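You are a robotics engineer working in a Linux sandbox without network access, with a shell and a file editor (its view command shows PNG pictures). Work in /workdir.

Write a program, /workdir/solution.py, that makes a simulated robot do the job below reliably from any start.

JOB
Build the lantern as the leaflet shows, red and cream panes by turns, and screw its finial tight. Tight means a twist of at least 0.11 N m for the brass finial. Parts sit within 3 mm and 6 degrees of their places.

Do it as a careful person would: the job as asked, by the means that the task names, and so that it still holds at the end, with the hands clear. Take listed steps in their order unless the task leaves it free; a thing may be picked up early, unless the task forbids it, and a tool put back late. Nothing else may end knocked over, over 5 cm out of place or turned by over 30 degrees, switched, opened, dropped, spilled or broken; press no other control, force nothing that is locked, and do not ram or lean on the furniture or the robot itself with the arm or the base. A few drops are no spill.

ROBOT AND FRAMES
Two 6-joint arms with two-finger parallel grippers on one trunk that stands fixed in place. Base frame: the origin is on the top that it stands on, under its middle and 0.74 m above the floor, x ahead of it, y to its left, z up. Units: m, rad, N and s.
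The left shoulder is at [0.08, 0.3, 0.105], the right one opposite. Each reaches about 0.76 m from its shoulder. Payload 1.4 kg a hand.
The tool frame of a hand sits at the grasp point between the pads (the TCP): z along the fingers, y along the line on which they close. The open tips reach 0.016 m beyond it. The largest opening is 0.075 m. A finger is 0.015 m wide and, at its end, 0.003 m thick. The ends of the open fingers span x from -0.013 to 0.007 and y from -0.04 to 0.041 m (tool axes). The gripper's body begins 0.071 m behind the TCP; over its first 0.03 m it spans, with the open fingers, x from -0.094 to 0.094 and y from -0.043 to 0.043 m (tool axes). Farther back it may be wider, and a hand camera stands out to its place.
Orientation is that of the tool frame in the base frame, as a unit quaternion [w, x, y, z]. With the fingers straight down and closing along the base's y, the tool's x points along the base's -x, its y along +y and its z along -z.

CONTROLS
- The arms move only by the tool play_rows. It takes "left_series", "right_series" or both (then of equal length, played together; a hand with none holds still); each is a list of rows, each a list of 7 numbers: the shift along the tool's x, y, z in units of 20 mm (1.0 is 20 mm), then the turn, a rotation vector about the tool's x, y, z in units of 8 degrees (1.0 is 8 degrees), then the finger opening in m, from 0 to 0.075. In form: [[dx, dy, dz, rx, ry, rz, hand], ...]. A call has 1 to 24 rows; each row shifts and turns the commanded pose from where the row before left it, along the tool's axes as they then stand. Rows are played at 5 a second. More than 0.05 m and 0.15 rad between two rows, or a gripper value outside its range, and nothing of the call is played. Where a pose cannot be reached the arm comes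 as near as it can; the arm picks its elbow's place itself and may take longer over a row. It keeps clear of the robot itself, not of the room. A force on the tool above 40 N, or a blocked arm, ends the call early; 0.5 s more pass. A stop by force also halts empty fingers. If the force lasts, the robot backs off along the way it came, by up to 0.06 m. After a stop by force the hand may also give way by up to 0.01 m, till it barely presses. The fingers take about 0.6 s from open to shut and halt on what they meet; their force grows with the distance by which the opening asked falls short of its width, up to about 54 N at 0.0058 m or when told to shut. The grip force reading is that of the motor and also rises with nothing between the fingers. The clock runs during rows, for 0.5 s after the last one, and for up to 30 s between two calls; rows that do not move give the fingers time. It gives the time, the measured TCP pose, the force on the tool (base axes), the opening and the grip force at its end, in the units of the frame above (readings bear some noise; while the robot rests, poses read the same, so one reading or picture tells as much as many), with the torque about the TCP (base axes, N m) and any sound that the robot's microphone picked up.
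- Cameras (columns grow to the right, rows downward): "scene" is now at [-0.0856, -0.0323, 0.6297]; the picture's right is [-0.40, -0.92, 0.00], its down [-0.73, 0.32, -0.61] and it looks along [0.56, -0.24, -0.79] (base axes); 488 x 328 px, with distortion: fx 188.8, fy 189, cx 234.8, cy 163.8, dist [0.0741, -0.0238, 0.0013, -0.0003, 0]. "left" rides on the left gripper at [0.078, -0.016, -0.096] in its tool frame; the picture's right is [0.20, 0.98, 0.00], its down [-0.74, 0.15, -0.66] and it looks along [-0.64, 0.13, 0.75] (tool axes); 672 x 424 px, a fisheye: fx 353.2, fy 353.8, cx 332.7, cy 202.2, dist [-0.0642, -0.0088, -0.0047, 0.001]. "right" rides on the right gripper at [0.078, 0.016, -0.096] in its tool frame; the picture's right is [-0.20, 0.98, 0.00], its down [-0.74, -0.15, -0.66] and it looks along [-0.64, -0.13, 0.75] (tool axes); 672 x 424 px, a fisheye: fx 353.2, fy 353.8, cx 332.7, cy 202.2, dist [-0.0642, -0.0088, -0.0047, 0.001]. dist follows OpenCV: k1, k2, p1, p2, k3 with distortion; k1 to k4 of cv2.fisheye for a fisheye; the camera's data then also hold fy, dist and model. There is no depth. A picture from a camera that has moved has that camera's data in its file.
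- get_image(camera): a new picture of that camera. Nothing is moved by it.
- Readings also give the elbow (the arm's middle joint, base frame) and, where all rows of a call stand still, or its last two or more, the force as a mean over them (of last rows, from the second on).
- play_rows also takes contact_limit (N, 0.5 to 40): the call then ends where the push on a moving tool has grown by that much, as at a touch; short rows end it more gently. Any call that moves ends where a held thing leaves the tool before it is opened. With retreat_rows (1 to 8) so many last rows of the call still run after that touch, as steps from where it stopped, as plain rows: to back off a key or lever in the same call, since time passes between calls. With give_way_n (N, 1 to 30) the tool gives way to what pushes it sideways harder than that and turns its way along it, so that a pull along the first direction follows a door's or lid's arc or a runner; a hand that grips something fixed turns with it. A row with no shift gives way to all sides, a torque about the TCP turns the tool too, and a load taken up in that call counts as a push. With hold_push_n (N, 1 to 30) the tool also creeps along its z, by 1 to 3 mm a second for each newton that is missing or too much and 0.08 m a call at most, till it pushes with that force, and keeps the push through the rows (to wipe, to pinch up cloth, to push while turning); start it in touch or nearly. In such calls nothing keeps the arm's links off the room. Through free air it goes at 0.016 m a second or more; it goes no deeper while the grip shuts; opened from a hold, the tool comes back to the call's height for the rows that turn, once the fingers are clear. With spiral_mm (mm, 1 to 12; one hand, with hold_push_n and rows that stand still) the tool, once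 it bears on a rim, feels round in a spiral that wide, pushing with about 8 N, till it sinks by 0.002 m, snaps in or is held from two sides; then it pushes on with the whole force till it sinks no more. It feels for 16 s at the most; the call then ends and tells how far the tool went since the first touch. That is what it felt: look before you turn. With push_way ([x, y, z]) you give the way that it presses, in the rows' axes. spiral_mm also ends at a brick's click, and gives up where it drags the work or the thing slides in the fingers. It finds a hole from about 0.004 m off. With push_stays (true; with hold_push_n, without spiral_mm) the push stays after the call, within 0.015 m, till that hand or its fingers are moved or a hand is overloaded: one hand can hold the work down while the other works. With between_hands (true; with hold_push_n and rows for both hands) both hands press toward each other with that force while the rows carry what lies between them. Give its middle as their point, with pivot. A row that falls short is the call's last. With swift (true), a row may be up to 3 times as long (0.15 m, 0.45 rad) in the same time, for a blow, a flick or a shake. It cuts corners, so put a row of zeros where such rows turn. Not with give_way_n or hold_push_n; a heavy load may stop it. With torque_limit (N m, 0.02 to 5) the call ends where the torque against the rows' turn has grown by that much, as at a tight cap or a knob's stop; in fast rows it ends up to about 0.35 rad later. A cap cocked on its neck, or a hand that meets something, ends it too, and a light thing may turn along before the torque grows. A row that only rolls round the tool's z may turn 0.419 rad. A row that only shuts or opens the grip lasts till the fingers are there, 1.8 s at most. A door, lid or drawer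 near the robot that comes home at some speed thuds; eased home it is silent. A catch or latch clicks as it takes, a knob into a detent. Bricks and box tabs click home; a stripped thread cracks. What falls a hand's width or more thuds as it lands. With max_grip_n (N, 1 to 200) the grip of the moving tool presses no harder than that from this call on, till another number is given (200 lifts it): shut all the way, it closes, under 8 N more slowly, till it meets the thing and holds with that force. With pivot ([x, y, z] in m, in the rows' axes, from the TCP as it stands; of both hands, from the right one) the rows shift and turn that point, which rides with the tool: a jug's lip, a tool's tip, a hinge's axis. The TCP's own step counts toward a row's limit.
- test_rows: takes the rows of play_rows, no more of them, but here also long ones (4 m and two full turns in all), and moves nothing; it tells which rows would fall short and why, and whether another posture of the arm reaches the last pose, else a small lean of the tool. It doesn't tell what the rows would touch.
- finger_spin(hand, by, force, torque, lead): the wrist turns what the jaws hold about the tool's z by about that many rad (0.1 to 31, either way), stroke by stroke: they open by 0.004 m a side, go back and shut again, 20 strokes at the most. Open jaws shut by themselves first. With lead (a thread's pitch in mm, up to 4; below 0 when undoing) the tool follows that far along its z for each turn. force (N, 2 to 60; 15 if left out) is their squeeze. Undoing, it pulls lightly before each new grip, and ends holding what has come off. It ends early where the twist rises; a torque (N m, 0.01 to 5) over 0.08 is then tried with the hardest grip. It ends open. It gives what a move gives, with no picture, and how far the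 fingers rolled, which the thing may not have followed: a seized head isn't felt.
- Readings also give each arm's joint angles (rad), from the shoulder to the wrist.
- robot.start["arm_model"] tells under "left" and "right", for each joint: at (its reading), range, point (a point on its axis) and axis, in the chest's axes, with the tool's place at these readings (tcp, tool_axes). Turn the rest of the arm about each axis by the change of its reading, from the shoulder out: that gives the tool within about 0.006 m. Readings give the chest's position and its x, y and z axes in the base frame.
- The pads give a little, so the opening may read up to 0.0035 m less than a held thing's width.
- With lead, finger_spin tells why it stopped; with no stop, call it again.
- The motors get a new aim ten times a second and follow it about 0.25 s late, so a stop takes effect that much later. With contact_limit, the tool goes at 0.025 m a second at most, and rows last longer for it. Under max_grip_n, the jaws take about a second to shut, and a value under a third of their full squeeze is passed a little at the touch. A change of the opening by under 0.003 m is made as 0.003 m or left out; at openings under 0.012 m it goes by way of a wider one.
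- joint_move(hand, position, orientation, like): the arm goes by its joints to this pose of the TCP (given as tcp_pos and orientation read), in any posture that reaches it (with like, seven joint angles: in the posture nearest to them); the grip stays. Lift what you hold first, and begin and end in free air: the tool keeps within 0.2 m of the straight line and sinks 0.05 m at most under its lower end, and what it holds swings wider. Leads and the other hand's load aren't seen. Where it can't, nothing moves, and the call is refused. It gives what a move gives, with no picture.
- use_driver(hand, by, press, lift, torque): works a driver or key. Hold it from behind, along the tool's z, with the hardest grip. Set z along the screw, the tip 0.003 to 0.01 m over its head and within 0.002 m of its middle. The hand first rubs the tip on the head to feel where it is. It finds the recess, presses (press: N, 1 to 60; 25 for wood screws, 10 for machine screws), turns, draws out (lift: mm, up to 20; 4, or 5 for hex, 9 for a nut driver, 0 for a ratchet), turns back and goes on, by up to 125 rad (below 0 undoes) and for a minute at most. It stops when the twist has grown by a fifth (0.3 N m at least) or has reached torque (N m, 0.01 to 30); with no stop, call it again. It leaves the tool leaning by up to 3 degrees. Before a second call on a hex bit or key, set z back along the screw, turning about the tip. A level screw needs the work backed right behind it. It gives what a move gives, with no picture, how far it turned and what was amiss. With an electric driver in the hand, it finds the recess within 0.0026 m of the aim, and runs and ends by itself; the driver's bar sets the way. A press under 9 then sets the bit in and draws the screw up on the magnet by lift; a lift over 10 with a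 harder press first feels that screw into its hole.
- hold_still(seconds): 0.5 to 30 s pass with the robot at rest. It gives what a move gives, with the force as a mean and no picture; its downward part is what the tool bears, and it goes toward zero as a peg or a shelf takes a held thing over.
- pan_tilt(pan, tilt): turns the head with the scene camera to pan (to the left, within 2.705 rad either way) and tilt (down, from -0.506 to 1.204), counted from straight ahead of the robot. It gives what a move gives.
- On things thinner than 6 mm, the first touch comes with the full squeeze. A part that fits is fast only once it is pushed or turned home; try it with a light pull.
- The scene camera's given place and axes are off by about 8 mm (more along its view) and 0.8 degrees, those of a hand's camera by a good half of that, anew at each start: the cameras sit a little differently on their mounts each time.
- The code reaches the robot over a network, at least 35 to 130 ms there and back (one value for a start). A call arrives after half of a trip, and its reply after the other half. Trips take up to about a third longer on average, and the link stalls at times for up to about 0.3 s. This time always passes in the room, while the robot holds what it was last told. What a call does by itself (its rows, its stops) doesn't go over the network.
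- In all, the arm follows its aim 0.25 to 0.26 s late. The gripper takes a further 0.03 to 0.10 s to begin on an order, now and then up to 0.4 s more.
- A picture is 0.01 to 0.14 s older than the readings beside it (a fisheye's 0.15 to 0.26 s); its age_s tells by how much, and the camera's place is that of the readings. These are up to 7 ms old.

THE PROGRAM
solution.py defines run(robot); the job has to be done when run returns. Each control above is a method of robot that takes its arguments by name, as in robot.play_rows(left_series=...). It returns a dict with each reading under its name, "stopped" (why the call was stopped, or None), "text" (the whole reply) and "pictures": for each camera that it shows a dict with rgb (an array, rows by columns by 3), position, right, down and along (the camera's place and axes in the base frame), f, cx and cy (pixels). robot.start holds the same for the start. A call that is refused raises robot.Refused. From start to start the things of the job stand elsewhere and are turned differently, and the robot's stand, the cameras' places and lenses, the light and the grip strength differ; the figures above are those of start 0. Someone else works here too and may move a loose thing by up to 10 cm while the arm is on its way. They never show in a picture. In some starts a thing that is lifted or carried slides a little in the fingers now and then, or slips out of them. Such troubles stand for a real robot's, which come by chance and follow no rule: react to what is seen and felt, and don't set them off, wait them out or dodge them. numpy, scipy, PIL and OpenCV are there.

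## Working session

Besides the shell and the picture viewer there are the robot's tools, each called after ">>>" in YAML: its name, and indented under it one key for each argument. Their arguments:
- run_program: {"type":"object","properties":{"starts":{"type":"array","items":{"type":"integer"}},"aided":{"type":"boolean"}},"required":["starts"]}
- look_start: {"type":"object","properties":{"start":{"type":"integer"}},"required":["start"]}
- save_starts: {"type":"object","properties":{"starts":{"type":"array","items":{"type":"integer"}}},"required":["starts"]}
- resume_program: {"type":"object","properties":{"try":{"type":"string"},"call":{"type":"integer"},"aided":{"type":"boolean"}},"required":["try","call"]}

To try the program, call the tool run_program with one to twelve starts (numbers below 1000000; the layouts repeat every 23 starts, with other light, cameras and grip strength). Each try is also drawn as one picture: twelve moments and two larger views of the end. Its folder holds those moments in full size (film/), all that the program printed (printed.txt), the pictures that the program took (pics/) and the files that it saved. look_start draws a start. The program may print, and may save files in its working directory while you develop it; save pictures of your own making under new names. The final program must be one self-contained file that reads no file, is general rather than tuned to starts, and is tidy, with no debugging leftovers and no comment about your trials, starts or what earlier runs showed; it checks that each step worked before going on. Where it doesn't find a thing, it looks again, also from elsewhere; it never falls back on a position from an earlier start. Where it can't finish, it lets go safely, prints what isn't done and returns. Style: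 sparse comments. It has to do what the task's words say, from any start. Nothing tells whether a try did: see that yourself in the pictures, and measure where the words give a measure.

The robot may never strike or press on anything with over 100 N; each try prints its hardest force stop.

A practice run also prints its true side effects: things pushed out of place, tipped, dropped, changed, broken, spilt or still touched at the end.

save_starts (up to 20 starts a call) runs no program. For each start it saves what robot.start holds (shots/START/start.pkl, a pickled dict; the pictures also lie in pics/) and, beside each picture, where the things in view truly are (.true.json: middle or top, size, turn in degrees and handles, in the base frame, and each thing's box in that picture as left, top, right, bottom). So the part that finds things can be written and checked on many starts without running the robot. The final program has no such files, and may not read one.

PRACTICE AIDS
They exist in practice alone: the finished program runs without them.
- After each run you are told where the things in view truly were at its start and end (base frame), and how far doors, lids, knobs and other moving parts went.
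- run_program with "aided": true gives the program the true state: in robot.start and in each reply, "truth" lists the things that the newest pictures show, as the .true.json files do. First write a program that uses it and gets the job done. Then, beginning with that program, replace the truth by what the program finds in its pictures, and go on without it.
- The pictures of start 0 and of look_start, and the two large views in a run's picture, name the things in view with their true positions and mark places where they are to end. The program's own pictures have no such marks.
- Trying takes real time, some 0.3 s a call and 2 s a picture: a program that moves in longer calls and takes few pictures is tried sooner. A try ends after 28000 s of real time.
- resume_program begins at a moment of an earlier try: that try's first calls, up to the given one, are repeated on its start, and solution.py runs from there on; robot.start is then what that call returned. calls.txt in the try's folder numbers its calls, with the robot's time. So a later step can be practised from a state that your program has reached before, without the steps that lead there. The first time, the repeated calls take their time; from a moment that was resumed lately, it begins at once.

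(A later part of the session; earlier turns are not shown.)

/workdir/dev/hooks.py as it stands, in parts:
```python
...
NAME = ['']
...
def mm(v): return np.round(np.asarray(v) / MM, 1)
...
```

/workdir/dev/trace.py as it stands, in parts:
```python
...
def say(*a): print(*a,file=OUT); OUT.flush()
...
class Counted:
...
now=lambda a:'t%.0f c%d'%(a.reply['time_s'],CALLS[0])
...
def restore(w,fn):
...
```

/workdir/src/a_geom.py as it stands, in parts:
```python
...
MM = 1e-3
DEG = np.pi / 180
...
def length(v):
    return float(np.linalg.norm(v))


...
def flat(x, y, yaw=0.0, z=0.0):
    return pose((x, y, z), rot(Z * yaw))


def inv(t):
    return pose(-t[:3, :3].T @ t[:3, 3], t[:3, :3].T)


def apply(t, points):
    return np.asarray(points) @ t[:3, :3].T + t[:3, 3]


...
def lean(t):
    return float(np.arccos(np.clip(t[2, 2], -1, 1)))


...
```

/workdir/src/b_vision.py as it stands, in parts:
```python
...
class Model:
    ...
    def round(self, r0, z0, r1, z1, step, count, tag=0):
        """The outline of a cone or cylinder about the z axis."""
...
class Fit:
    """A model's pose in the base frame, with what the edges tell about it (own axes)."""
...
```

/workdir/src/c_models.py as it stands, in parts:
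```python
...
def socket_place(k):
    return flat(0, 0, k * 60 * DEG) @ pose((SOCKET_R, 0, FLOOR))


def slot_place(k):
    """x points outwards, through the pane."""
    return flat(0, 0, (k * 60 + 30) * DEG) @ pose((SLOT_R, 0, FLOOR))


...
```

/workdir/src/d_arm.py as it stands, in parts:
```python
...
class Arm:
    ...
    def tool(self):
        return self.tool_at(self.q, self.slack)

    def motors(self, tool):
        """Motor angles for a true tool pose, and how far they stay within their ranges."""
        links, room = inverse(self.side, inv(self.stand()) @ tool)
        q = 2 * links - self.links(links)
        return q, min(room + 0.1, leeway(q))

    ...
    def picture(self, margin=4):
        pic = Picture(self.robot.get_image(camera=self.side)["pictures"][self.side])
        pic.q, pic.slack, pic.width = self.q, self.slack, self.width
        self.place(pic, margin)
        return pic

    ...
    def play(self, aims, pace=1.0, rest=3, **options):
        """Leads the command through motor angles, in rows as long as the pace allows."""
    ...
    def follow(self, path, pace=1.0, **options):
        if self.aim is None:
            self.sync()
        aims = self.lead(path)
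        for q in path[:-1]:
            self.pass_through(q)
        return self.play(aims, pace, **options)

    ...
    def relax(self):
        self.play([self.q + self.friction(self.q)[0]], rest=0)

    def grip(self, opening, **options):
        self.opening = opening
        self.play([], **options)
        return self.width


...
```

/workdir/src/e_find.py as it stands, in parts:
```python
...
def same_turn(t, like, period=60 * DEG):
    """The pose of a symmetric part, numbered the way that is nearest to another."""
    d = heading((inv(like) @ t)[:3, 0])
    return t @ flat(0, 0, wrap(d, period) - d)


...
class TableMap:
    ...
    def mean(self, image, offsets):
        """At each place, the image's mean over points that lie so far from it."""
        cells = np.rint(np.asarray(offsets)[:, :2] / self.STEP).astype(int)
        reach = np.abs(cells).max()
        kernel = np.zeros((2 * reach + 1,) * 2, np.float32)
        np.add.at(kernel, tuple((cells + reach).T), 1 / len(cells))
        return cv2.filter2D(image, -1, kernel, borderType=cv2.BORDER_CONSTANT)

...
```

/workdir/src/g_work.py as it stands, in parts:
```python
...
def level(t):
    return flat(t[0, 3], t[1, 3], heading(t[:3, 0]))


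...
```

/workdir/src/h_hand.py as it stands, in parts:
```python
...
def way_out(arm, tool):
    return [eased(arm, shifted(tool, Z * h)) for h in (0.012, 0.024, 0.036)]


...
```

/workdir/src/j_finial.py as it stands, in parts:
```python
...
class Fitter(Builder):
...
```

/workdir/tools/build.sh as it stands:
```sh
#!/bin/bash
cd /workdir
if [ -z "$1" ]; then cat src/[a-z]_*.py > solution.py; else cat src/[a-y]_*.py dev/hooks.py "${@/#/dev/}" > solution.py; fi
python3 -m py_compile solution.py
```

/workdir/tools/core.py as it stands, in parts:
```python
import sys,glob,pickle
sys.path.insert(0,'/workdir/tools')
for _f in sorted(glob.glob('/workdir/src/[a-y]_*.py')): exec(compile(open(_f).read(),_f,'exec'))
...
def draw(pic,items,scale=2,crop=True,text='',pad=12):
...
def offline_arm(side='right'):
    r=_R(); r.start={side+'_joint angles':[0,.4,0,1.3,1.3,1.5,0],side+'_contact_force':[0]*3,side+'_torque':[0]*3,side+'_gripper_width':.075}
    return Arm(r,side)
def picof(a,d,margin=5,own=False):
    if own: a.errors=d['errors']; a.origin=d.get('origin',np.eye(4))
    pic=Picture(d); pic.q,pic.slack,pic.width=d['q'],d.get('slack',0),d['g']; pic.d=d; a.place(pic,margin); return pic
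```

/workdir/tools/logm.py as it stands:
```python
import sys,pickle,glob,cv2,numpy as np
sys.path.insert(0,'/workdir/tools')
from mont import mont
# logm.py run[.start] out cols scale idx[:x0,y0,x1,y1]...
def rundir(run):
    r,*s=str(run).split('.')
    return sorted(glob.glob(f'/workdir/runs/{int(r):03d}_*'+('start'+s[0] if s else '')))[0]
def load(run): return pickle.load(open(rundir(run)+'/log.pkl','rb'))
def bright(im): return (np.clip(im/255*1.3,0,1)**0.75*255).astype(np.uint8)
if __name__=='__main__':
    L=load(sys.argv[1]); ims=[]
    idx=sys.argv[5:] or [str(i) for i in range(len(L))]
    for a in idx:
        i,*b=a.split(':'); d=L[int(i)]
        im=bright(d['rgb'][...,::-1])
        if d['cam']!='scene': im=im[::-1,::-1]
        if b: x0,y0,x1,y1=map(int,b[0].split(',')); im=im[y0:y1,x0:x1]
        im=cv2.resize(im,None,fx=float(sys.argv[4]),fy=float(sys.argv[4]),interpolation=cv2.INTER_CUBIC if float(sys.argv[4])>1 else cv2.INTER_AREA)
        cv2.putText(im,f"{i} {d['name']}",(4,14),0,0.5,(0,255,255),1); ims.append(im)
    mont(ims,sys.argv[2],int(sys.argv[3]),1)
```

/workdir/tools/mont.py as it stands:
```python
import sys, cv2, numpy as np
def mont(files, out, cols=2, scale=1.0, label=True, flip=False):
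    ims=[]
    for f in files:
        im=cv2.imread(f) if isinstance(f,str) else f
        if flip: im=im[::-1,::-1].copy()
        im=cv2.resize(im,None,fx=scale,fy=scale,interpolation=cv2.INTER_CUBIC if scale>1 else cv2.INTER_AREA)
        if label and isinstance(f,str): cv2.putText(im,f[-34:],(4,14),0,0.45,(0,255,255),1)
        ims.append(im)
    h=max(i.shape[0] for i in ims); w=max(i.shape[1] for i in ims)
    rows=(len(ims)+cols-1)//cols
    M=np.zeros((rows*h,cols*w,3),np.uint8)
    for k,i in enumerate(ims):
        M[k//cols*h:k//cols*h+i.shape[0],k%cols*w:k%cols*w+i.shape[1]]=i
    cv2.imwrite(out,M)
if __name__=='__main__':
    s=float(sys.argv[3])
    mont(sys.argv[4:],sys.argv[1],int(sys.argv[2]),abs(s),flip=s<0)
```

View /workdir/view/a.png

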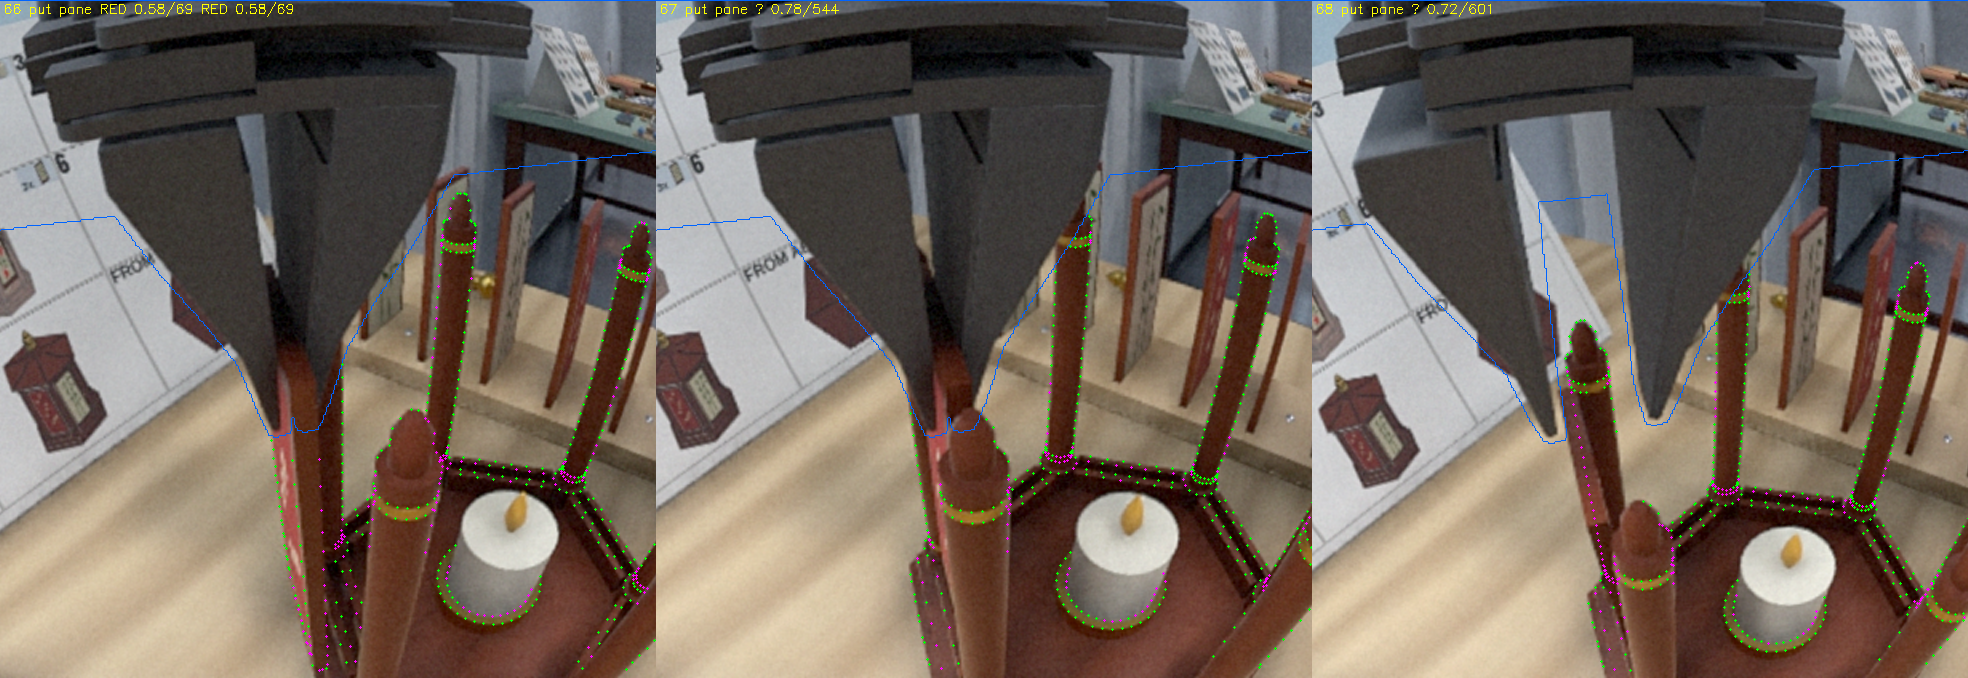

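```bash
cd /workdir && cat > dev/p14.py <<'EOF'
def probe(robot):
    robot=Counted(robot); w=Fitter(robot); NAME[0]='rel'; a=w.arm
    restore(w,'/workdir/runs/034_start2/state_c309.pkl'); a.opening=0.0
    B=level(w.base.pose); k=min(range(6),key=lambda k:length(((B@slot_place(k))[:3,3]-a.tool[:3,3])[:2])); S=B@slot_place(k)
    def T(tag):
        pic=a.picture(); b=[t for t in a.truth if t['name']=='lantern base'][0]; Bt=same_turn(flat(*b['centre'][:2],b['yaw']*DEG),B)
        p=[t for t in a.truth if t['name']=='red silk pane' and abs(t['centre'][2]-.084)<.008]
        say(tag,'tcp',mm(apply(inv(S),a.tool[:3,3])),'y',(S[:3,:3].T@a.tool[:3,1]).round(3),[(mm(apply(inv(Bt@slot_place(k)),t['centre'])),t['tilt']) for t in p],a.width,a.force,now(a))
    try:
        a.play([],rest=2) if 0 else None
        T('down'); a.aim=None; a.relax(); T('relaxed')
        a.grip(.009,rest=6); T('9'); a.play([],rest=10); T('9 later')
        a.grip(.013,rest=4); T('13'); a.grip(.017,rest=4); T('17'); a.grip(.022,rest=4); T('22'); a.play([],rest=10); T('22 later')
        for n in range(3):
            a.grip(0,max_grip_n=10,rest=8); T('shut'); a.grip(.022,rest=4); T('22 at once'); a.play([],rest=10); T('later')
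        for t in way_out(a,a.tool): a.follow([a.motors(t)[0]],pace=.3); T('up')
    except Exception as e:
        print('TROUBLE',NAME[0],repr(e)); say(traceback.format_exc())
    print(now(w.arm))
EOF
tools/build.sh trace.py fin.py p14.py
```

```text
(no output)
```

>>> resume_program:
  try: "034_start2"
  call: 345
  aided: true

```text
start 2: the program ran to its end; ended at 490 s after 40 calls; force stops 0; side effects: none; picture: runs/035_start2/film.png
truly, at the start (base frame, m): lantern base middle [0.409, -0.203, 0.016], turned 83.0 degrees; electric candle middle [0.261, -0.203, 0.033], turned -155.0 degrees; lantern post middle [0.207, 0.069, 0.075], turned -90.0 degrees; red silk pane middle [0.227, -0.382, 0.069], turned -90.0 degrees; lantern post middle [0.207, 0.023, 0.075], turned -90.0 degrees; cream silk pane middle [0.362, -0.382, 0.069], turned -90.0 degrees; lantern post middle [0.207, -0.023, 0.075], turned -90.0 degrees; red silk pane middle [0.272, -0.382, 0.069], turned -90.0 degrees; lantern post middle [0.253, 0.069, 0.075], turned -90.0 degrees; cream silk pane middle [0.407, -0.382, 0.069], turned -90.0 degrees; lantern post middle [0.253, 0.023, 0.075], turned -90.0 degrees; red silk pane middle [0.317, -0.382, 0.069], turned -90.0 degrees; lantern post middle [0.253, -0.023, 0.075], turned -90.0 degrees; cream silk pane middle [0.452, -0.382, 0.069], turned -90.0 degrees; lantern roof middle [0.399, 0.027, 0.034], turned -99.0 degrees; brass finial middle [0.412, -0.493, 0.012], turned -87.0 degrees
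truly, at the end (base frame, m): lantern base middle [0.299, -0.218, 0.016], turned 79.0 degrees; electric candle middle [0.298, -0.218, 0.051], turned 179.0 degrees; lantern post middle [0.244, -0.172, 0.092], turned -146.0 degrees; red silk pane middle [0.34, -0.172, 0.084], turned -41.0 degrees; lantern post middle [0.312, -0.148, 0.092], turned -130.0 degrees; cream silk pane middle [0.362, -0.382, 0.069], turned -90.0 degrees; lantern post middle [0.367, -0.194, 0.092], turned -131.0 degrees; red silk pane middle [0.272, -0.382, 0.069], turned -90.0 degrees; lantern post middle [0.231, -0.242, 0.092], turned -131.0 degrees; cream silk pane middle [0.407, -0.382, 0.069], turned -90.0 degrees; lantern post middle [0.286, -0.289, 0.092], turned -146.0 degrees; red silk pane middle [0.317, -0.382, 0.069], turned -90.0 degrees; lantern post middle [0.353, -0.265, 0.092], turned -145.0 degrees; cream silk pane middle [0.452, -0.382, 0.069], turned -90.0 degrees; lantern roof middle [0.399, 0.027, 0.034], turned -99.0 degrees; brass finial middle [0.412, -0.493, 0.012], turned -87.0 degrees
t490 c349
```

```bash
cd /workdir && cat runs/035_start2/trace.txt | cut -c1-200
```

```text
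down tcp [  0.1   3.1 121. ] y [ 1.    -0.002 -0.   ] [(array([ 0. , -0.1, 65. ]), 0)] 0.0041 [-1.3 -0.1  0.9] t448 c310
relaxed tcp [  0.3   3.  121.3] y [ 1.    -0.002  0.002] [(array([ 0. , -0.1, 65. ]), 0)] 0.0041 [ 0.4 -0.4 -0.5] t450 c313
9 tcp [ -0.1   3.4 120.7] y [ 1.    -0.001 -0.   ] [(array([-0.7, -0.8, 65. ]), 0)] 0.0081 [0.6 0.2 0.2] t452 c315
9 later tcp [ -0.1   3.4 120.7] y [ 1.    -0.001 -0.   ] [(array([-0.7, -0.8, 65. ]), 0)] 0.0081 [0.7 1.3 0.5] t455 c317
13 tcp [  0.    3.1 121.3] y [ 1.    -0.002  0.001] [(array([-0.7, -0.8, 65. ]), 0)] 0.0129 [-0.9  0.2 -1. ] t456 c319
17 tcp [  0.4   3.2 121.3] y [ 1.    -0.001  0.002] [(array([-0.7, -0.8, 65. ]), 0)] 0.017 [-0.4  0.6 -0.1] t458 c321
22 tcp [  0.    3.1 121.3] y [ 1.    -0.002  0.001] [(array([-0.7, -0.8, 65. ]), 0)] 0.0222 [-0.7  0.2 -0.5] t460 c323
22 later tcp [  0.    3.1 121.3] y [ 1.    -0.002  0.001] [(array([-0.7, -0.8, 65. ]), 0)] 0.0222 [-1.1  0.1 -0.8] t462 c325
shut tcp [  0.3   3.  121.6] y [ 1.    -0.002  0.002] [(array([ 0. , -0.1, 65. ]), 0)] 0.0044 [-1.  -1.   0.1] t465 c327
22 at once tcp [  0.3   3.  121.6] y [ 1.    -0.002  0.002] [(array([-3.6, -0.6, 65. ]), 4)] 0.0215 [-1.1 -1.2 -0.2] t467 c329
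later tcp [  0.3   3.  121.6] y [ 1.    -0.002  0.002] [(array([-3.6, -0.6, 65. ]), 4)] 0.0215 [-0.5  0.5 -0.7] t470 c331
shut tcp [  0.3   3.  121.6] y [ 1.    -0.002  0.002] [(array([ 0. , -0.1, 65. ]), 0)] 0.0048 [-0.4 -0.2  0.9] t473 c333
22 at once tcp [  0.3   3.  121.6] y [ 1.    -0.002  0.002] [(array([ 1.4, -0.2, 65. ]), 1)] 0.0218 [-0.5 -0.2  0.1] t475 c335
later tcp [  0.3   3.  121.6] y [ 1.    -0.002  0.002] [(array([ 1.4, -0.2, 65. ]), 1)] 0.0218 [-0.8 -0.6  0. ] t477 c337
shut tcp [  0.7   2.8 122.1] y [ 1.    -0.002  0.004] [(array([ 0. , -0.1, 65. ]), 0)] 0.0048 [-0.5 -0.4  0.5] t480 c339
22 at once tcp [  0.7   2.8 122.1] y [ 1.    -0.002  0.004] [(array([-0.7, -0.8, 65. ]), 1)] 0.0218 [-0.5  0.3  0.2] t482 c341
later tcp [  0.7   2.8 122.1] y [ 1.    -0.002  0.004] [(array([-0.7, -0.8, 65. ]), 1)] 0.0218 [-0.5  1.2 -0.6] t485 c343
up tcp [  1.6   2.6 135.3] y [ 1.    -0.002  0.009] [(array([-0.7, -0.8, 65. ]), 1)] 0.0218 [-2.6 -1.4 -2. ] t486 c345
up tcp [  1.1   3.  146.2] y [ 1.    -0.002  0.006] [(array([-0.7, -0.8, 65. ]), 1)] 0.0218 [-2.7 -1.  -1.7] t488 c347
up tcp [  0.4   3.2 159.5] y [ 0.999 -0.     0.036] [(array([-0.7, -0.8, 65. ]), 1)] 0.0218 [-0.9  1.  -1.4] t490 c349
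```

```bash
cd /workdir && for s in 2 3 5 7 11; do echo "== $s"; awk '/TAKE pane/{p=1; printf "\n%s %s|", $7,$9; n=0} /TAKE roof/{p=0} p&&/  held/{sub(/true-est.*/,""); printf "%s", $0} p&&/lower/{last=$0; n++} p&&/DONE/{sub(/.*->/,"",last); sub(/F -?[0-9].*/,"",last); printf " n=%d seat%s",n,last}' runs/034_start$s/trace.txt; echo; done; awk '/TAKE pane/{n++} n==4' runs/034_start5/trace.txt | cut -c1-120; awk '/TAKE pane/{n++} n==6' runs/034_start7/trace.txt | cut -c1-120 | head -42
```

```text
== 2

15 0.122|  held 66 [ 0.5 -2.   0.3 -0.4  0.1 -0.1] 0.58/69 used  n=2 seat [-0.4 -0.1 -0.1] False 
15 0.122|  held 71 [ 0.3 -3.4  0.3 -0.8  0.1 -0.2] 0.90/70 used  n=2 seat [-0.1  1.  -0.1] False 
15 0.122|  held 76 [ 0.3 -1.6  0.1 -0.3  0.1 -0.1] 0.63/70 used  n=3 seat [0.  0.  3.4] False 
20 0.122|  held 81 [ 0.3 -1.  -0.4 -0.1 -0.1 -0.1] 0.61/64 used  n=6 seat [-1.4 -1.6 -1.2] False 
tilt h|  held 86 [0.  0.2 0.  0.1 0.  0. ] 0.40/62 used  n=2 seat [-0.4 -1.   3. ] False 
== 3

15 0.122|  held 66 [ 0.  -4.2  1.  -0.8  0.2 -0.1] 0.61/71 used  n=2 seat [-0.3  0.5  0.5] False 
15 0.122|  held 71 [ 0.3 -2.9  0.3 -0.5  0.1 -0.1] 0.93/72 used  n=2 seat [ 0.7  1.2 -0.3] False 
15 0.122|  held 76 [ 0.1 -2.9  0.7 -0.4  0.2 -0.1] 0.62/72 used  n=2 seat [-0.4  0.7  1.5] False 
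15 0.122|  held 81 [ 0.3 -0.8 -0.4  0.1 -0.  -0. ] 0.67/72 used  n=2 seat [ 0.5  0.3 -2. ] False 
15 0.122|  held 86 [ 0.1 -0.3  0.2  0.   0.   0.1] 0.46/72 used  n=2 seat [ 0.3  0.6 -1.3] False 
20 0.116|  held 91 [ 0.3  0.4 -0.2  0.2 -0.   0. ] 0.67/64 used  n=3 seat [ 0.7 -0.1 -1.7] False 
== 5

20 0.122|  held 66 [ 0.1 -4.5  1.  -1.   0.2 -0.2] 0.66/68 used  n=2 seat [-1.  -0.2 -0.4] False 
15 0.122|  held 71 [ 0.2 -2.9 -0.1 -0.4  0.1 -0.3] 0.88/73 used  n=2 seat [-0.3  0.5 -0.5] False 
15 0.122|  held 76 [ 0.  -2.   0.3 -0.2  0.2 -0.2] 0.61/70 used  n=2 seat [-0.4  0.7  0.2] False 
20 0.122|  held 81 [ 0.3 -1.3 -0.2 -0.4 -0.1 -0.1] 0.47/66 used  n=9 seat [ 1.1 -2.8 -2.7] False 
10 0.122|  held 86 [-0.4 -0.4  0.2 -0.1  0.1  0. ] 0.28/72 kept  n=2 seat [-1.5  0.2 -1.7] False 
20 0.116|  held 91 [ 0.1 -2.4  0.1 -0.6 -0.   0. ] 0.57/65 used  n=10 seat [-0.9 -2.1 -2.6] False 
== 7

15 0.122|  held 66 [ 0.1 -4.1  1.  -0.8  0.2 -0.1] 0.60/73 used  n=2 seat [-0.2 -0.1  1.4] False 
15 0.122|  held 71 [ 0.4 -2.8 -0.2 -0.2  0.1 -0.2] 0.88/72 used  n=2 seat [ 0.3 -0.1 -0.6] False 
15 0.122|  held 76 [-0.  -4.3  0.9 -0.8  0.2 -0.1] 0.66/71 used  n=2 seat [-0.4 -0.9  1.1] False 
15 0.122|  held 81 [ 0.4 -0.5 -0.6  0.1 -0.1 -0.1] 0.62/74 used  n=3 seat [ 0.1 -0.9 -2.3] False 
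10 0.122|  held 86 [-0.3 -0.1  0.3  0.4  0.2 -0. ] 0.35/72 kept  n=2 seat [-0.6  0.9 -1.1] False 
25 0.122|  held 91 [-0.1 -4.2  1.3 -0.9  0.2 -0. ] 0.64/58 used  n=14 seat [-1.  -3.3  1.1] False 
== 11

20 0.122|  held 66 [ 0.3 -4.3  1.1 -1.   0.2 -0. ] 0.59/66 used  n=2 seat [-0.1 -0.6  2.8] False 
15 0.122|  held 71 [ 0.3 -1.8  0.2 -0.2  0.2 -0.1] 0.89/73 used  n=2 seat [-0.3  0.6  0.2] False 
15 0.122|  held 76 [ 0.1 -2.1  0.7 -0.2  0.3 -0. ] 0.75/71 used  n=2 seat [-0.2  0.1  0.8] False 
15 0.122|  held 81 [ 0.5 -0.9 -0.  -0.   0.  -0. ] 0.54/71 used  n=2 seat [ 1.5 -0.2 -2.3] False 
20 0.122|  held 86 [-0.2 -1.7  0.7 -0.2  0.2 -0. ] 0.39/67 kept  n=2 seat [-1.   1.3 -1.4] False 
25 0.122|  held 91 [-0.2 -3.3  1.  -0.7  0.2  0. ] 0.62/60 used  n=19 seat [-1.  -2.6  0.3] False 
TAKE pane [ 363.7 -376.7] tilt 20 h 0.122 t565 c437
  see 79 [-1.2 -0.7 -0.  -0.   0.1  0.4] 0.72/76 true-est [-0.5  0.8  1.3] tilt 0/0.1
  see 80 [ 0.6 -0.9  0.4 -0.1 -0.1  0.2] 0.66/82 true-est [-1.   1.5  0.9] tilt 0/0.2
  taken  0.0039 56.2
 PUT t584 c449
  lantern 81 [-1.6  0.6  0.1 -0.1  0.3  0.3] 0.66/280 true-est [ 1.4 -5.4 -0.4]
  held 81 [ 0.3 -1.3 -0.2 -0.4 -0.1 -0.1] 0.47/66 used true-est [-0.1 -3.3  1.7] tilt 0/0.5
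  lantern 82 [ 1.3 -1.8  0.3 -0.1 -0.3  0. ] 0.67/342 true-est [-0.4 -4.3 -0.7]
  lower [-0.7 -0.2 14.6] -> [-0.4 -0.  10.7] False F 2.8 t607 c469
  lower [-0.3 -0.2 16.1] -> [ 0.2  0.1 10. ] False F 2.6 t612 c475
  lower [-1.  -1.9 16.3] -> [ 0.1 -1.6 10. ] False F 3.5 t618 c482
  lower [-1.1  0.7 14.8] -> [-0.3  0.2 10. ] False F 2.4 t624 c488
  lower [-2.2 -0.7 16.3] -> [-2.2 -1.3 11. ] False F 2.6 t630 c496
  lower [-0.4  1.2 14.5] -> [-0.   0.5 10.3] False F 2.2 t645 c514
  lower [ 0.2 -1.3 14.3] -> [ 1.4 -1.4 10.4] False F 2.2 t652 c522
  lower [-1.  -1.9 14.6] -> [ 1.1 -2.4  5.1] True F -0.3 t660 c532
  lower [ 0.4 -2.6 -0.5] -> [ 1.1 -2.8 -2.7] False F 2.9 t665 c536
  lantern 83 [-0.2  0.9  0.2  0.1  0.1 -0. ] 0.68/354 true-est [ 0.  -5.  -0.9]
  DONE  true-est [ 1.9 -1.4 -0.1] tilt 1/0.1
TAKE pane [ 451.1 -378.7] tilt 25 h 0.122 t695 c526
  see 89 [ 1.3 -1.2  0.1 -0.  -0.2  0.2] 0.72/72 true-est [-1.5  1.2  0.6] tilt 0/0.2
  see 90 [-0.8  0.4  0.6 -0.2  0.2  0. ] 0.72/76 true-est [-0.9  0.6 -0.1] tilt 0/0.2
  taken  0.0042 53.9
 PUT t712 c537
  lantern 91 [-0.2 -0.5  0.3 -0.   0.3  0.2] 0.76/250 true-est [ 1.4 -2.8  0. ]
  held 91 [-0.1 -4.2  1.3 -0.9  0.2 -0. ] 0.64/58 used true-est [-2.1  1.4 -0.6] tilt 0/1.1
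  lantern 92 [-1.   0.2  0.   0.1  0.1 -0.3] 0.64/318 true-est [ 2.4 -2.6  0. ]
  lower [ 1.4 -0.8 15.8] -> [ 1.7 -0.9 14.3] False F 0.5 t733 c558
  lower [ 0.7 -0.8 16.1] -> [-0.1 -1.1 13.4] False F 1.7 t743 c570
  lower [ 1.7  0.3 16.2] -> [ 0.7 -0.7 14. ] False F 2.9 t756 c586
  lower [ 1.2 -2.3 15.7] -> [ 0.6 -2.  13.1] False F 3.5 t762 c593
  lower [ 1.8 -1.4 15. ] -> [ 1.6 -0.8 14. ] False F 2.8 t774 c607
  lower [ 1.   0.3 16.1] -> [-0.2 -0.3 13. ] False F 1.1 t787 c624
  lower [ 0.2 -1.9 15.3] -> [-0.5 -2.2 13.2] False F 3.2 t799 c639
  lower [ 2.4  0.1 16.2] -> [ 1.8 -1.  14.6] False F 2.7 t806 c648
  lantern 93 [0.  1.  0.3 0.1 0.1 0.4] 0.58/278 true-est [ 2.6 -3.5 -0.3]
  lower [ 0.1 -0.3 15.8] -> [-0.9 -1.2 13.6] False F 1.5 t818 c663
  steer failed [-1.6  1.7 -0.7] [ 23. -17. 112.  73. 116.  53.] t831 c678
  steer failed [-1.5  1.1  0.5] [ 21. -21. 115.  71. 114.  53.] t845 c694
  steer failed [-1.3  0.9 -0.2] [ 21. -17. 112.  73. 114.  53.] t858 c710
  steer failed [-0.8  1.3 -0.3] [ 21. -17. 112.  73. 114.  53.] t872 c726
  steer failed [-0.9  0.9 -0.1] [ 20. -19. 114.  72. 113.  53.] t886 c742
  steer failed [-1.1  0.2 -0.9] [ 20. -17. 112.  73. 113.  53.] t899 c758
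  steer failed [-0.7  0.1 -0.4] [ 19. -17. 112.  73. 113.  53.] t913 c774
  steer failed [-0.9  1.1  0.7] [ 19. -20. 115.  71. 113.  53.] t926 c790
  lantern 94 [ 0.2  0.1 -0.2 -0.1 -0.1 -0.3] 0.56/257 true-est [ 1.5 -3.8 -0.1]
  steer failed [-0.6  1.3 -1.4] [ 24. -20. 114.  72. 116.  53.] t938 c806
  steer failed [-1.3  1.  -1.2] [ 21. -18. 113.  73. 114.  53.] t952 c822
  steer failed [-1.7  0.3  0.2] [ 21. -18. 113.  72. 114.  54.] t966 c838
  steer failed [-0.7  0.7  0. ] [ 20. -20. 114.  72. 114.  54.] t979 c854
  lower [ 1.2  1.  16.4] -> [ 0.3  0.1 13.8] False F 2.0 t990 c866
  lower [ 1.7 -2.9 15.7] -> [ 1.7 -2.8 14.5] False F 2.9 t995 c872
  lower [ 2.5 -1.2 14.9] -> [ 2.3 -1.1 14.2] False F 2.5 t1001 c880
  lower [ 0.5 -3.1 16.1] -> [-0.4 -2.7  6.7] True F -0.4 t1014 c896
  lower [-0.9 -3.4  1.3] -> [-1.  -3.3  1.1] False F 3.0 t1018 c899
  lantern 95 [ 0.8 -0.4  0.2 -0.  -0.1 -0.3] 0.71/319 true-est [ 0.6 -3.7 -0.3]
  DONE  true-est [-0.6 -0.3  0. ] tilt 1/0.1
  lantern 96 [-0.1  1.4  0.1  0.1  0.1  0.1] 0.62/352 true-est [ 1.1 -4.9 -0.3]
TAKE roof [362.9  34.2] tilt 20 h 0.056 t1028 c906
  see 97 [-0.   0.3  0.1 -0.1 -0.3  0.5] 0.87/211 true-est [1.4 1.5 0.2] tilt 0/0.3
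  see 98 [ 0.1  0.8  1.2  0.2 -0.1 -0.1] 0.76/189 true-est [ 1.6  0.9 -0.9] tilt 0/0.4
```

```bash
cd /workdir/tools && cat > held.py <<'EOF'
import sys; sys.path.insert(0,'/workdir/tools')
from core import *
ims=[]
for arg in sys.argv[1:]:
    run,idx=arg.split(':'); L=load(run)
    for i in map(int,idx.split(',')):
        d=L[i]; p=picof(offline_arm(),d,4,own=True); f=[f for f in d['fits'] if f['model'] in('RED','CREAM')][-1]
        im=draw(p,[Fit(f['pose'],0,0,f['match'],f['seen'],f['marks'].astype(float),f['hits'])],4,False); im=np.ascontiguousarray(im[225*4:424*4,290*4:365*4]); cv2.putText(im,'%s %d'%(run,i),(3,13),0,.5,(0,255,255),1); ims.append(im)
mont(ims,'/workdir/view/a.png',6,1)
EOF
python3 held.py 034.7:66,71,81,86,91 034.5:81
```

```text
(no output)
```

View /workdir/view/a.png

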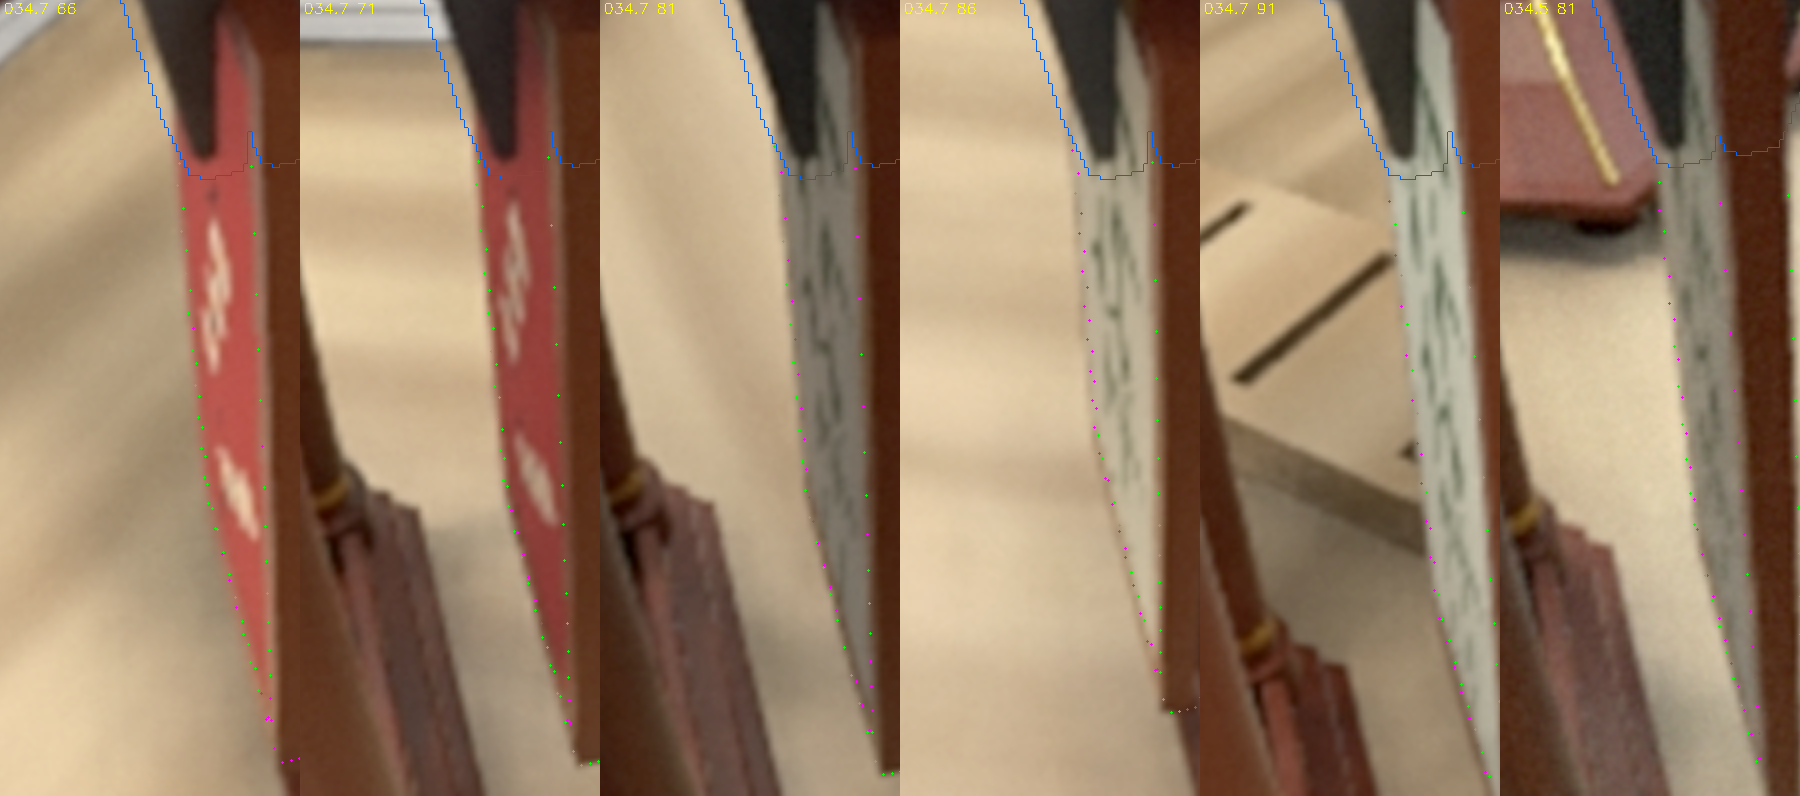

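```bash
cd /workdir/tools && cat > pe.py <<'EOF'
import sys; sys.path.insert(0,'/workdir/tools')
from core import *
def true_base(L,i):
    b=[t for t in L[i]['truth'] if t['name']=='lantern base'][0]; B=flat(*b['centre'][:2],b['yaw']*DEG); P={}
    for d in L[62:95]:
        for t in d['truth'] or []:
            if t['name']=='lantern post':
                e=[apply(inv(B@socket_place(k)),t['centre']) for k in range(6)]; k=int(np.argmin([length(x[:2]) for x in e]))
                if length(e[k][:2])<.002 and t['tilt']==0: P.setdefault(k,[]).append(t['centre'][:2])
    r=lambda x:np.concatenate([(flat(*x)@socket_place(k))[:2,3]-np.mean(v,0) for k,v in P.items()]+[x[:2]-b['centre'][:2],[(x[2]-b['yaw']*DEG)*.05]])
    return flat(*least_squares(r,[*b['centre'][:2],b['yaw']*DEG]).x)
def cases(run):
    L=load(run)
    for i,d in enumerate(L):
        fs=d.get('fits',[]); h=[f for f in fs if f['model'] in('RED','CREAM')]
        if d['name']=='put pane' and h and fs[0]['model']=='?':
            E=fs[0]['pose']; B=same_turn(true_base(L,i),E,60*DEG); c=apply(B@inv(E)@h[0]['guess'],Z*.065)
            u=min([t for t in d['truth'] if t['name'].endswith('silk pane')],key=lambda t:length(t['centre']-c))
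            yield L,i,d,h,apply(E@inv(B),u['centre']),u
if __name__=='__main__':
  for run in sys.argv[1:]:
    for L,i,d,h,c,u in cases(run):
        p=picof(offline_arm(),d,4,own=True); s=np.sign(h[0]['guess'][:3,1]@p.tool[:3,0])*-1
        e=[(apply(inv(t),c)-Z*.065)*[s,s,1]/MM for t in (h[0]['guess'],h[-1]['pose'])]
        print(run,i,h[0]['model'][:3],'pre',e[0].round(1),'post',e[1].round(1),'tilt',u['tilt'],'pre lean %.1f'%(lean(h[0]['guess'])/DEG),s)
EOF
python3 pe.py 034.2 034.3 034.5 034.7 034.11
```

```text
034.2 66 RED pre [ 0.4  2.8 -0.4] post [ 1.   1.3 -0.7] tilt 0 pre lean 0.4 -1.0
034.2 71 RED pre [-0.4  2.9  0.7] post [0.1 0.3 0.4] tilt 1 pre lean 0.2 -1.0
034.2 76 RED pre [ 0.6  1.3 -2.1] post [ 0.9  0.  -2.2] tilt 1 pre lean 0.6 -1.0
034.2 81 CRE pre [-0.9 -1.   1.1] post [-0.7 -1.9  1.5] tilt 0 pre lean 0.6 -1.0
034.2 86 CRE pre [ 0.1 -1.1 -2.1] post [ 0.1 -1.  -2.2] tilt 0 pre lean 0.1 -1.0
034.3 66 RED pre [-0.6  2.8 -0.5] post [-0.3 -0.5 -1.4] tilt 0 pre lean 0.2 -1.0
034.3 71 RED pre [-0.1  2.3  0.6] post [ 0.4 -0.1  0.3] tilt 0 pre lean 0.1 -1.0
034.3 76 RED pre [0.7 3.7 0.1] post [ 1.   1.3 -0.7] tilt 0 pre lean 0.3 -1.0
034.3 81 CRE pre [-0.  -0.4  0.5] post [ 0.2 -1.3  0.9] tilt 0 pre lean 0.1 -1.0
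034.3 86 CRE pre [ 0.  -0.6  1.4] post [ 0.2 -1.   1.2] tilt 0 pre lean 0.2 -1.0
034.3 91 CRE pre [ 0.1 -0.9  1.5] post [ 0.4 -0.8  1.7] tilt 0 pre lean 0.2 -1.0
034.5 66 RED pre [-0.7  3.2  0.8] post [-0.3 -0.2 -0.2] tilt 0 pre lean 0.2 -1.0
034.5 71 RED pre [-0.2  1.8  0.3] post [ 0.2 -0.6  0.4] tilt 0 pre lean 0.2 -1.0
034.5 76 RED pre [-0.5  1.3 -0.4] post [-0.3 -0.4 -0.7] tilt 0 pre lean 0.5 -1.0
034.5 81 CRE pre [-0.  -1.2  1.3] post [ 0.2 -2.   1.6] tilt 0 pre lean 0.4 -1.0
034.5 86 CRE pre [-0.  -0.3  2.4] post [-0.3 -0.6  2.2] tilt 0 pre lean 0.1 -1.0
034.5 91 CRE pre [-0.5 -0.3  1.2] post [-0.4 -2.   1.1] tilt 1 pre lean 0.4 -1.0
034.7 66 RED pre [-0.3  2.7 -0.1] post [ 0.  -0.6 -1. ] tilt 0 pre lean 0.3 -1.0
034.7 71 RED pre [-0.2  1.9 -0.5] post [ 0.3 -0.7 -0.3] tilt 0 pre lean 0.3 -1.0
034.7 76 RED pre [-0.1  2.6  0.3] post [ 0.2 -0.8 -0.6] tilt 0 pre lean 0.2 -1.0
034.7 81 CRE pre [-0.5 -1.4  1.3] post [-0.1 -2.1  1.9] tilt 1 pre lean 0.3 -1.0
034.7 86 CRE pre [-0.8  0.   1.1] post [-0.9 -0.5  0.8] tilt 0 pre lean 0.3 -1.0
034.7 91 CRE pre [-0.2  0.6  0.7] post [-0.1 -2.5 -0.5] tilt 0 pre lean 0.2 -1.0
034.11 66 RED pre [-0.5  3.1 -0.8] post [-0.1 -0.1 -1.9] tilt 0 pre lean 0.2 -1.0
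034.11 71 RED pre [-0.4  2.6  0.5] post [0.  1.  0.3] tilt 0 pre lean 0.2 -1.0
034.11 76 RED pre [ 0.   1.8 -0.6] post [ 0.4 -0.1 -1.3] tilt 0 pre lean 0.3 -1.0
034.11 81 CRE pre [-0.6 -0.3  1.3] post [-0.1 -1.2  1.4] tilt 0 pre lean 0.3 -1.0
034.11 86 CRE pre [-0.3  0.1  0.5] post [-0.3 -1.4 -0.1] tilt 0 pre lean 0.1 -1.0
034.11 91 CRE pre [-0.2 -0.   0.9] post [-0.2 -2.5 -0. ] tilt 0 pre lean 0.3 -1.0
```

```bash
cd /workdir && ls && wc -l src/*.py dev/*.py tools/* && cat tools/build.sh
```

```text
__pycache__
dev
pics
runs
shots
solution.py
src
start0
tools
view
   171 src/a_geom.py
   372 src/b_vision.py
   179 src/c_models.py
   261 src/d_arm.py
   195 src/e_find.py
   120 src/f_plan.py
   164 src/g_work.py
   117 src/h_hand.py
   221 src/i_build.py
   137 src/j_finial.py
    35 dev/e1.py
    24 dev/e10.py
    36 dev/e2.py
    31 dev/e3.py
    23 dev/e4.py
    26 dev/e5.py
    10 dev/e6.py
    67 dev/e7.py
    28 dev/e8.py
    12 dev/e9.py
    19 dev/fin.py
    43 dev/hooks.py
    89 dev/lib0.py
    32 dev/lib1.py
    99 dev/p1.py
    34 dev/p10.py
    22 dev/p11.py
    23 dev/p12.py
    10 dev/p13.py
    19 dev/p14.py
    10 dev/p2.py
    12 dev/p3.py
    22 dev/p4.py
    28 dev/p5.py
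    25 dev/p6.py
    11 dev/p7.py
    15 dev/p8.py
    19 dev/p9.py
    78 dev/trace.py
    15 tools/brief.py
     4 tools/build.sh
    40 tools/bundle.py
    32 tools/cam.py
    28 tools/core.py
    13 tools/crop.py
    98 tools/fitbase0.py
    15 tools/fits.py
     9 tools/held.py
    27 tools/kin.py
    20 tools/logm.py
    18 tools/mont.py
    25 tools/off.py
    14 tools/panes.py
    25 tools/pe.py
     4 tools/rec.py
    17 tools/rect.py
    18 tools/st.py
    21 tools/t1.py
    22 tools/t10.py
    21 tools/t11.py
     9 tools/t12.py
    10 tools/t13.py
    19 tools/t14.py
    24 tools/t15.py
    22 tools/t16.py
    21 tools/t17.py
    13 tools/t18.py
    31 tools/t19.py
    42 tools/t2.py
    20 tools/t20.py
    17 tools/t21.py
    12 tools/t22.py
    12 tools/t23.py
    18 tools/t24.py
     9 tools/t25.py
     7 tools/t26.py
    14 tools/t27.py
    14 tools/t28.py
    65 tools/t3.py
    13 tools/t30.py
    15 tools/t31.py
     7 tools/t32.py
    20 tools/t33.py
     8 tools/t34.py
    11 tools/t35.py
    17 tools/t36.py
     9 tools/t4.py
    14 tools/t5.py
     9 tools/t6.py
     6 tools/t7.py
    11 tools/t8.py
     9 tools/t9.py
  3853 total
#!/bin/bash
cd /workdir
if [ -z "$1" ]; then cat src/[a-z]_*.py > solution.py; else cat src/[a-y]_*.py dev/hooks.py "${@/#/dev/}" > solution.py; fi
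python3 -m py_compile solution.py
```

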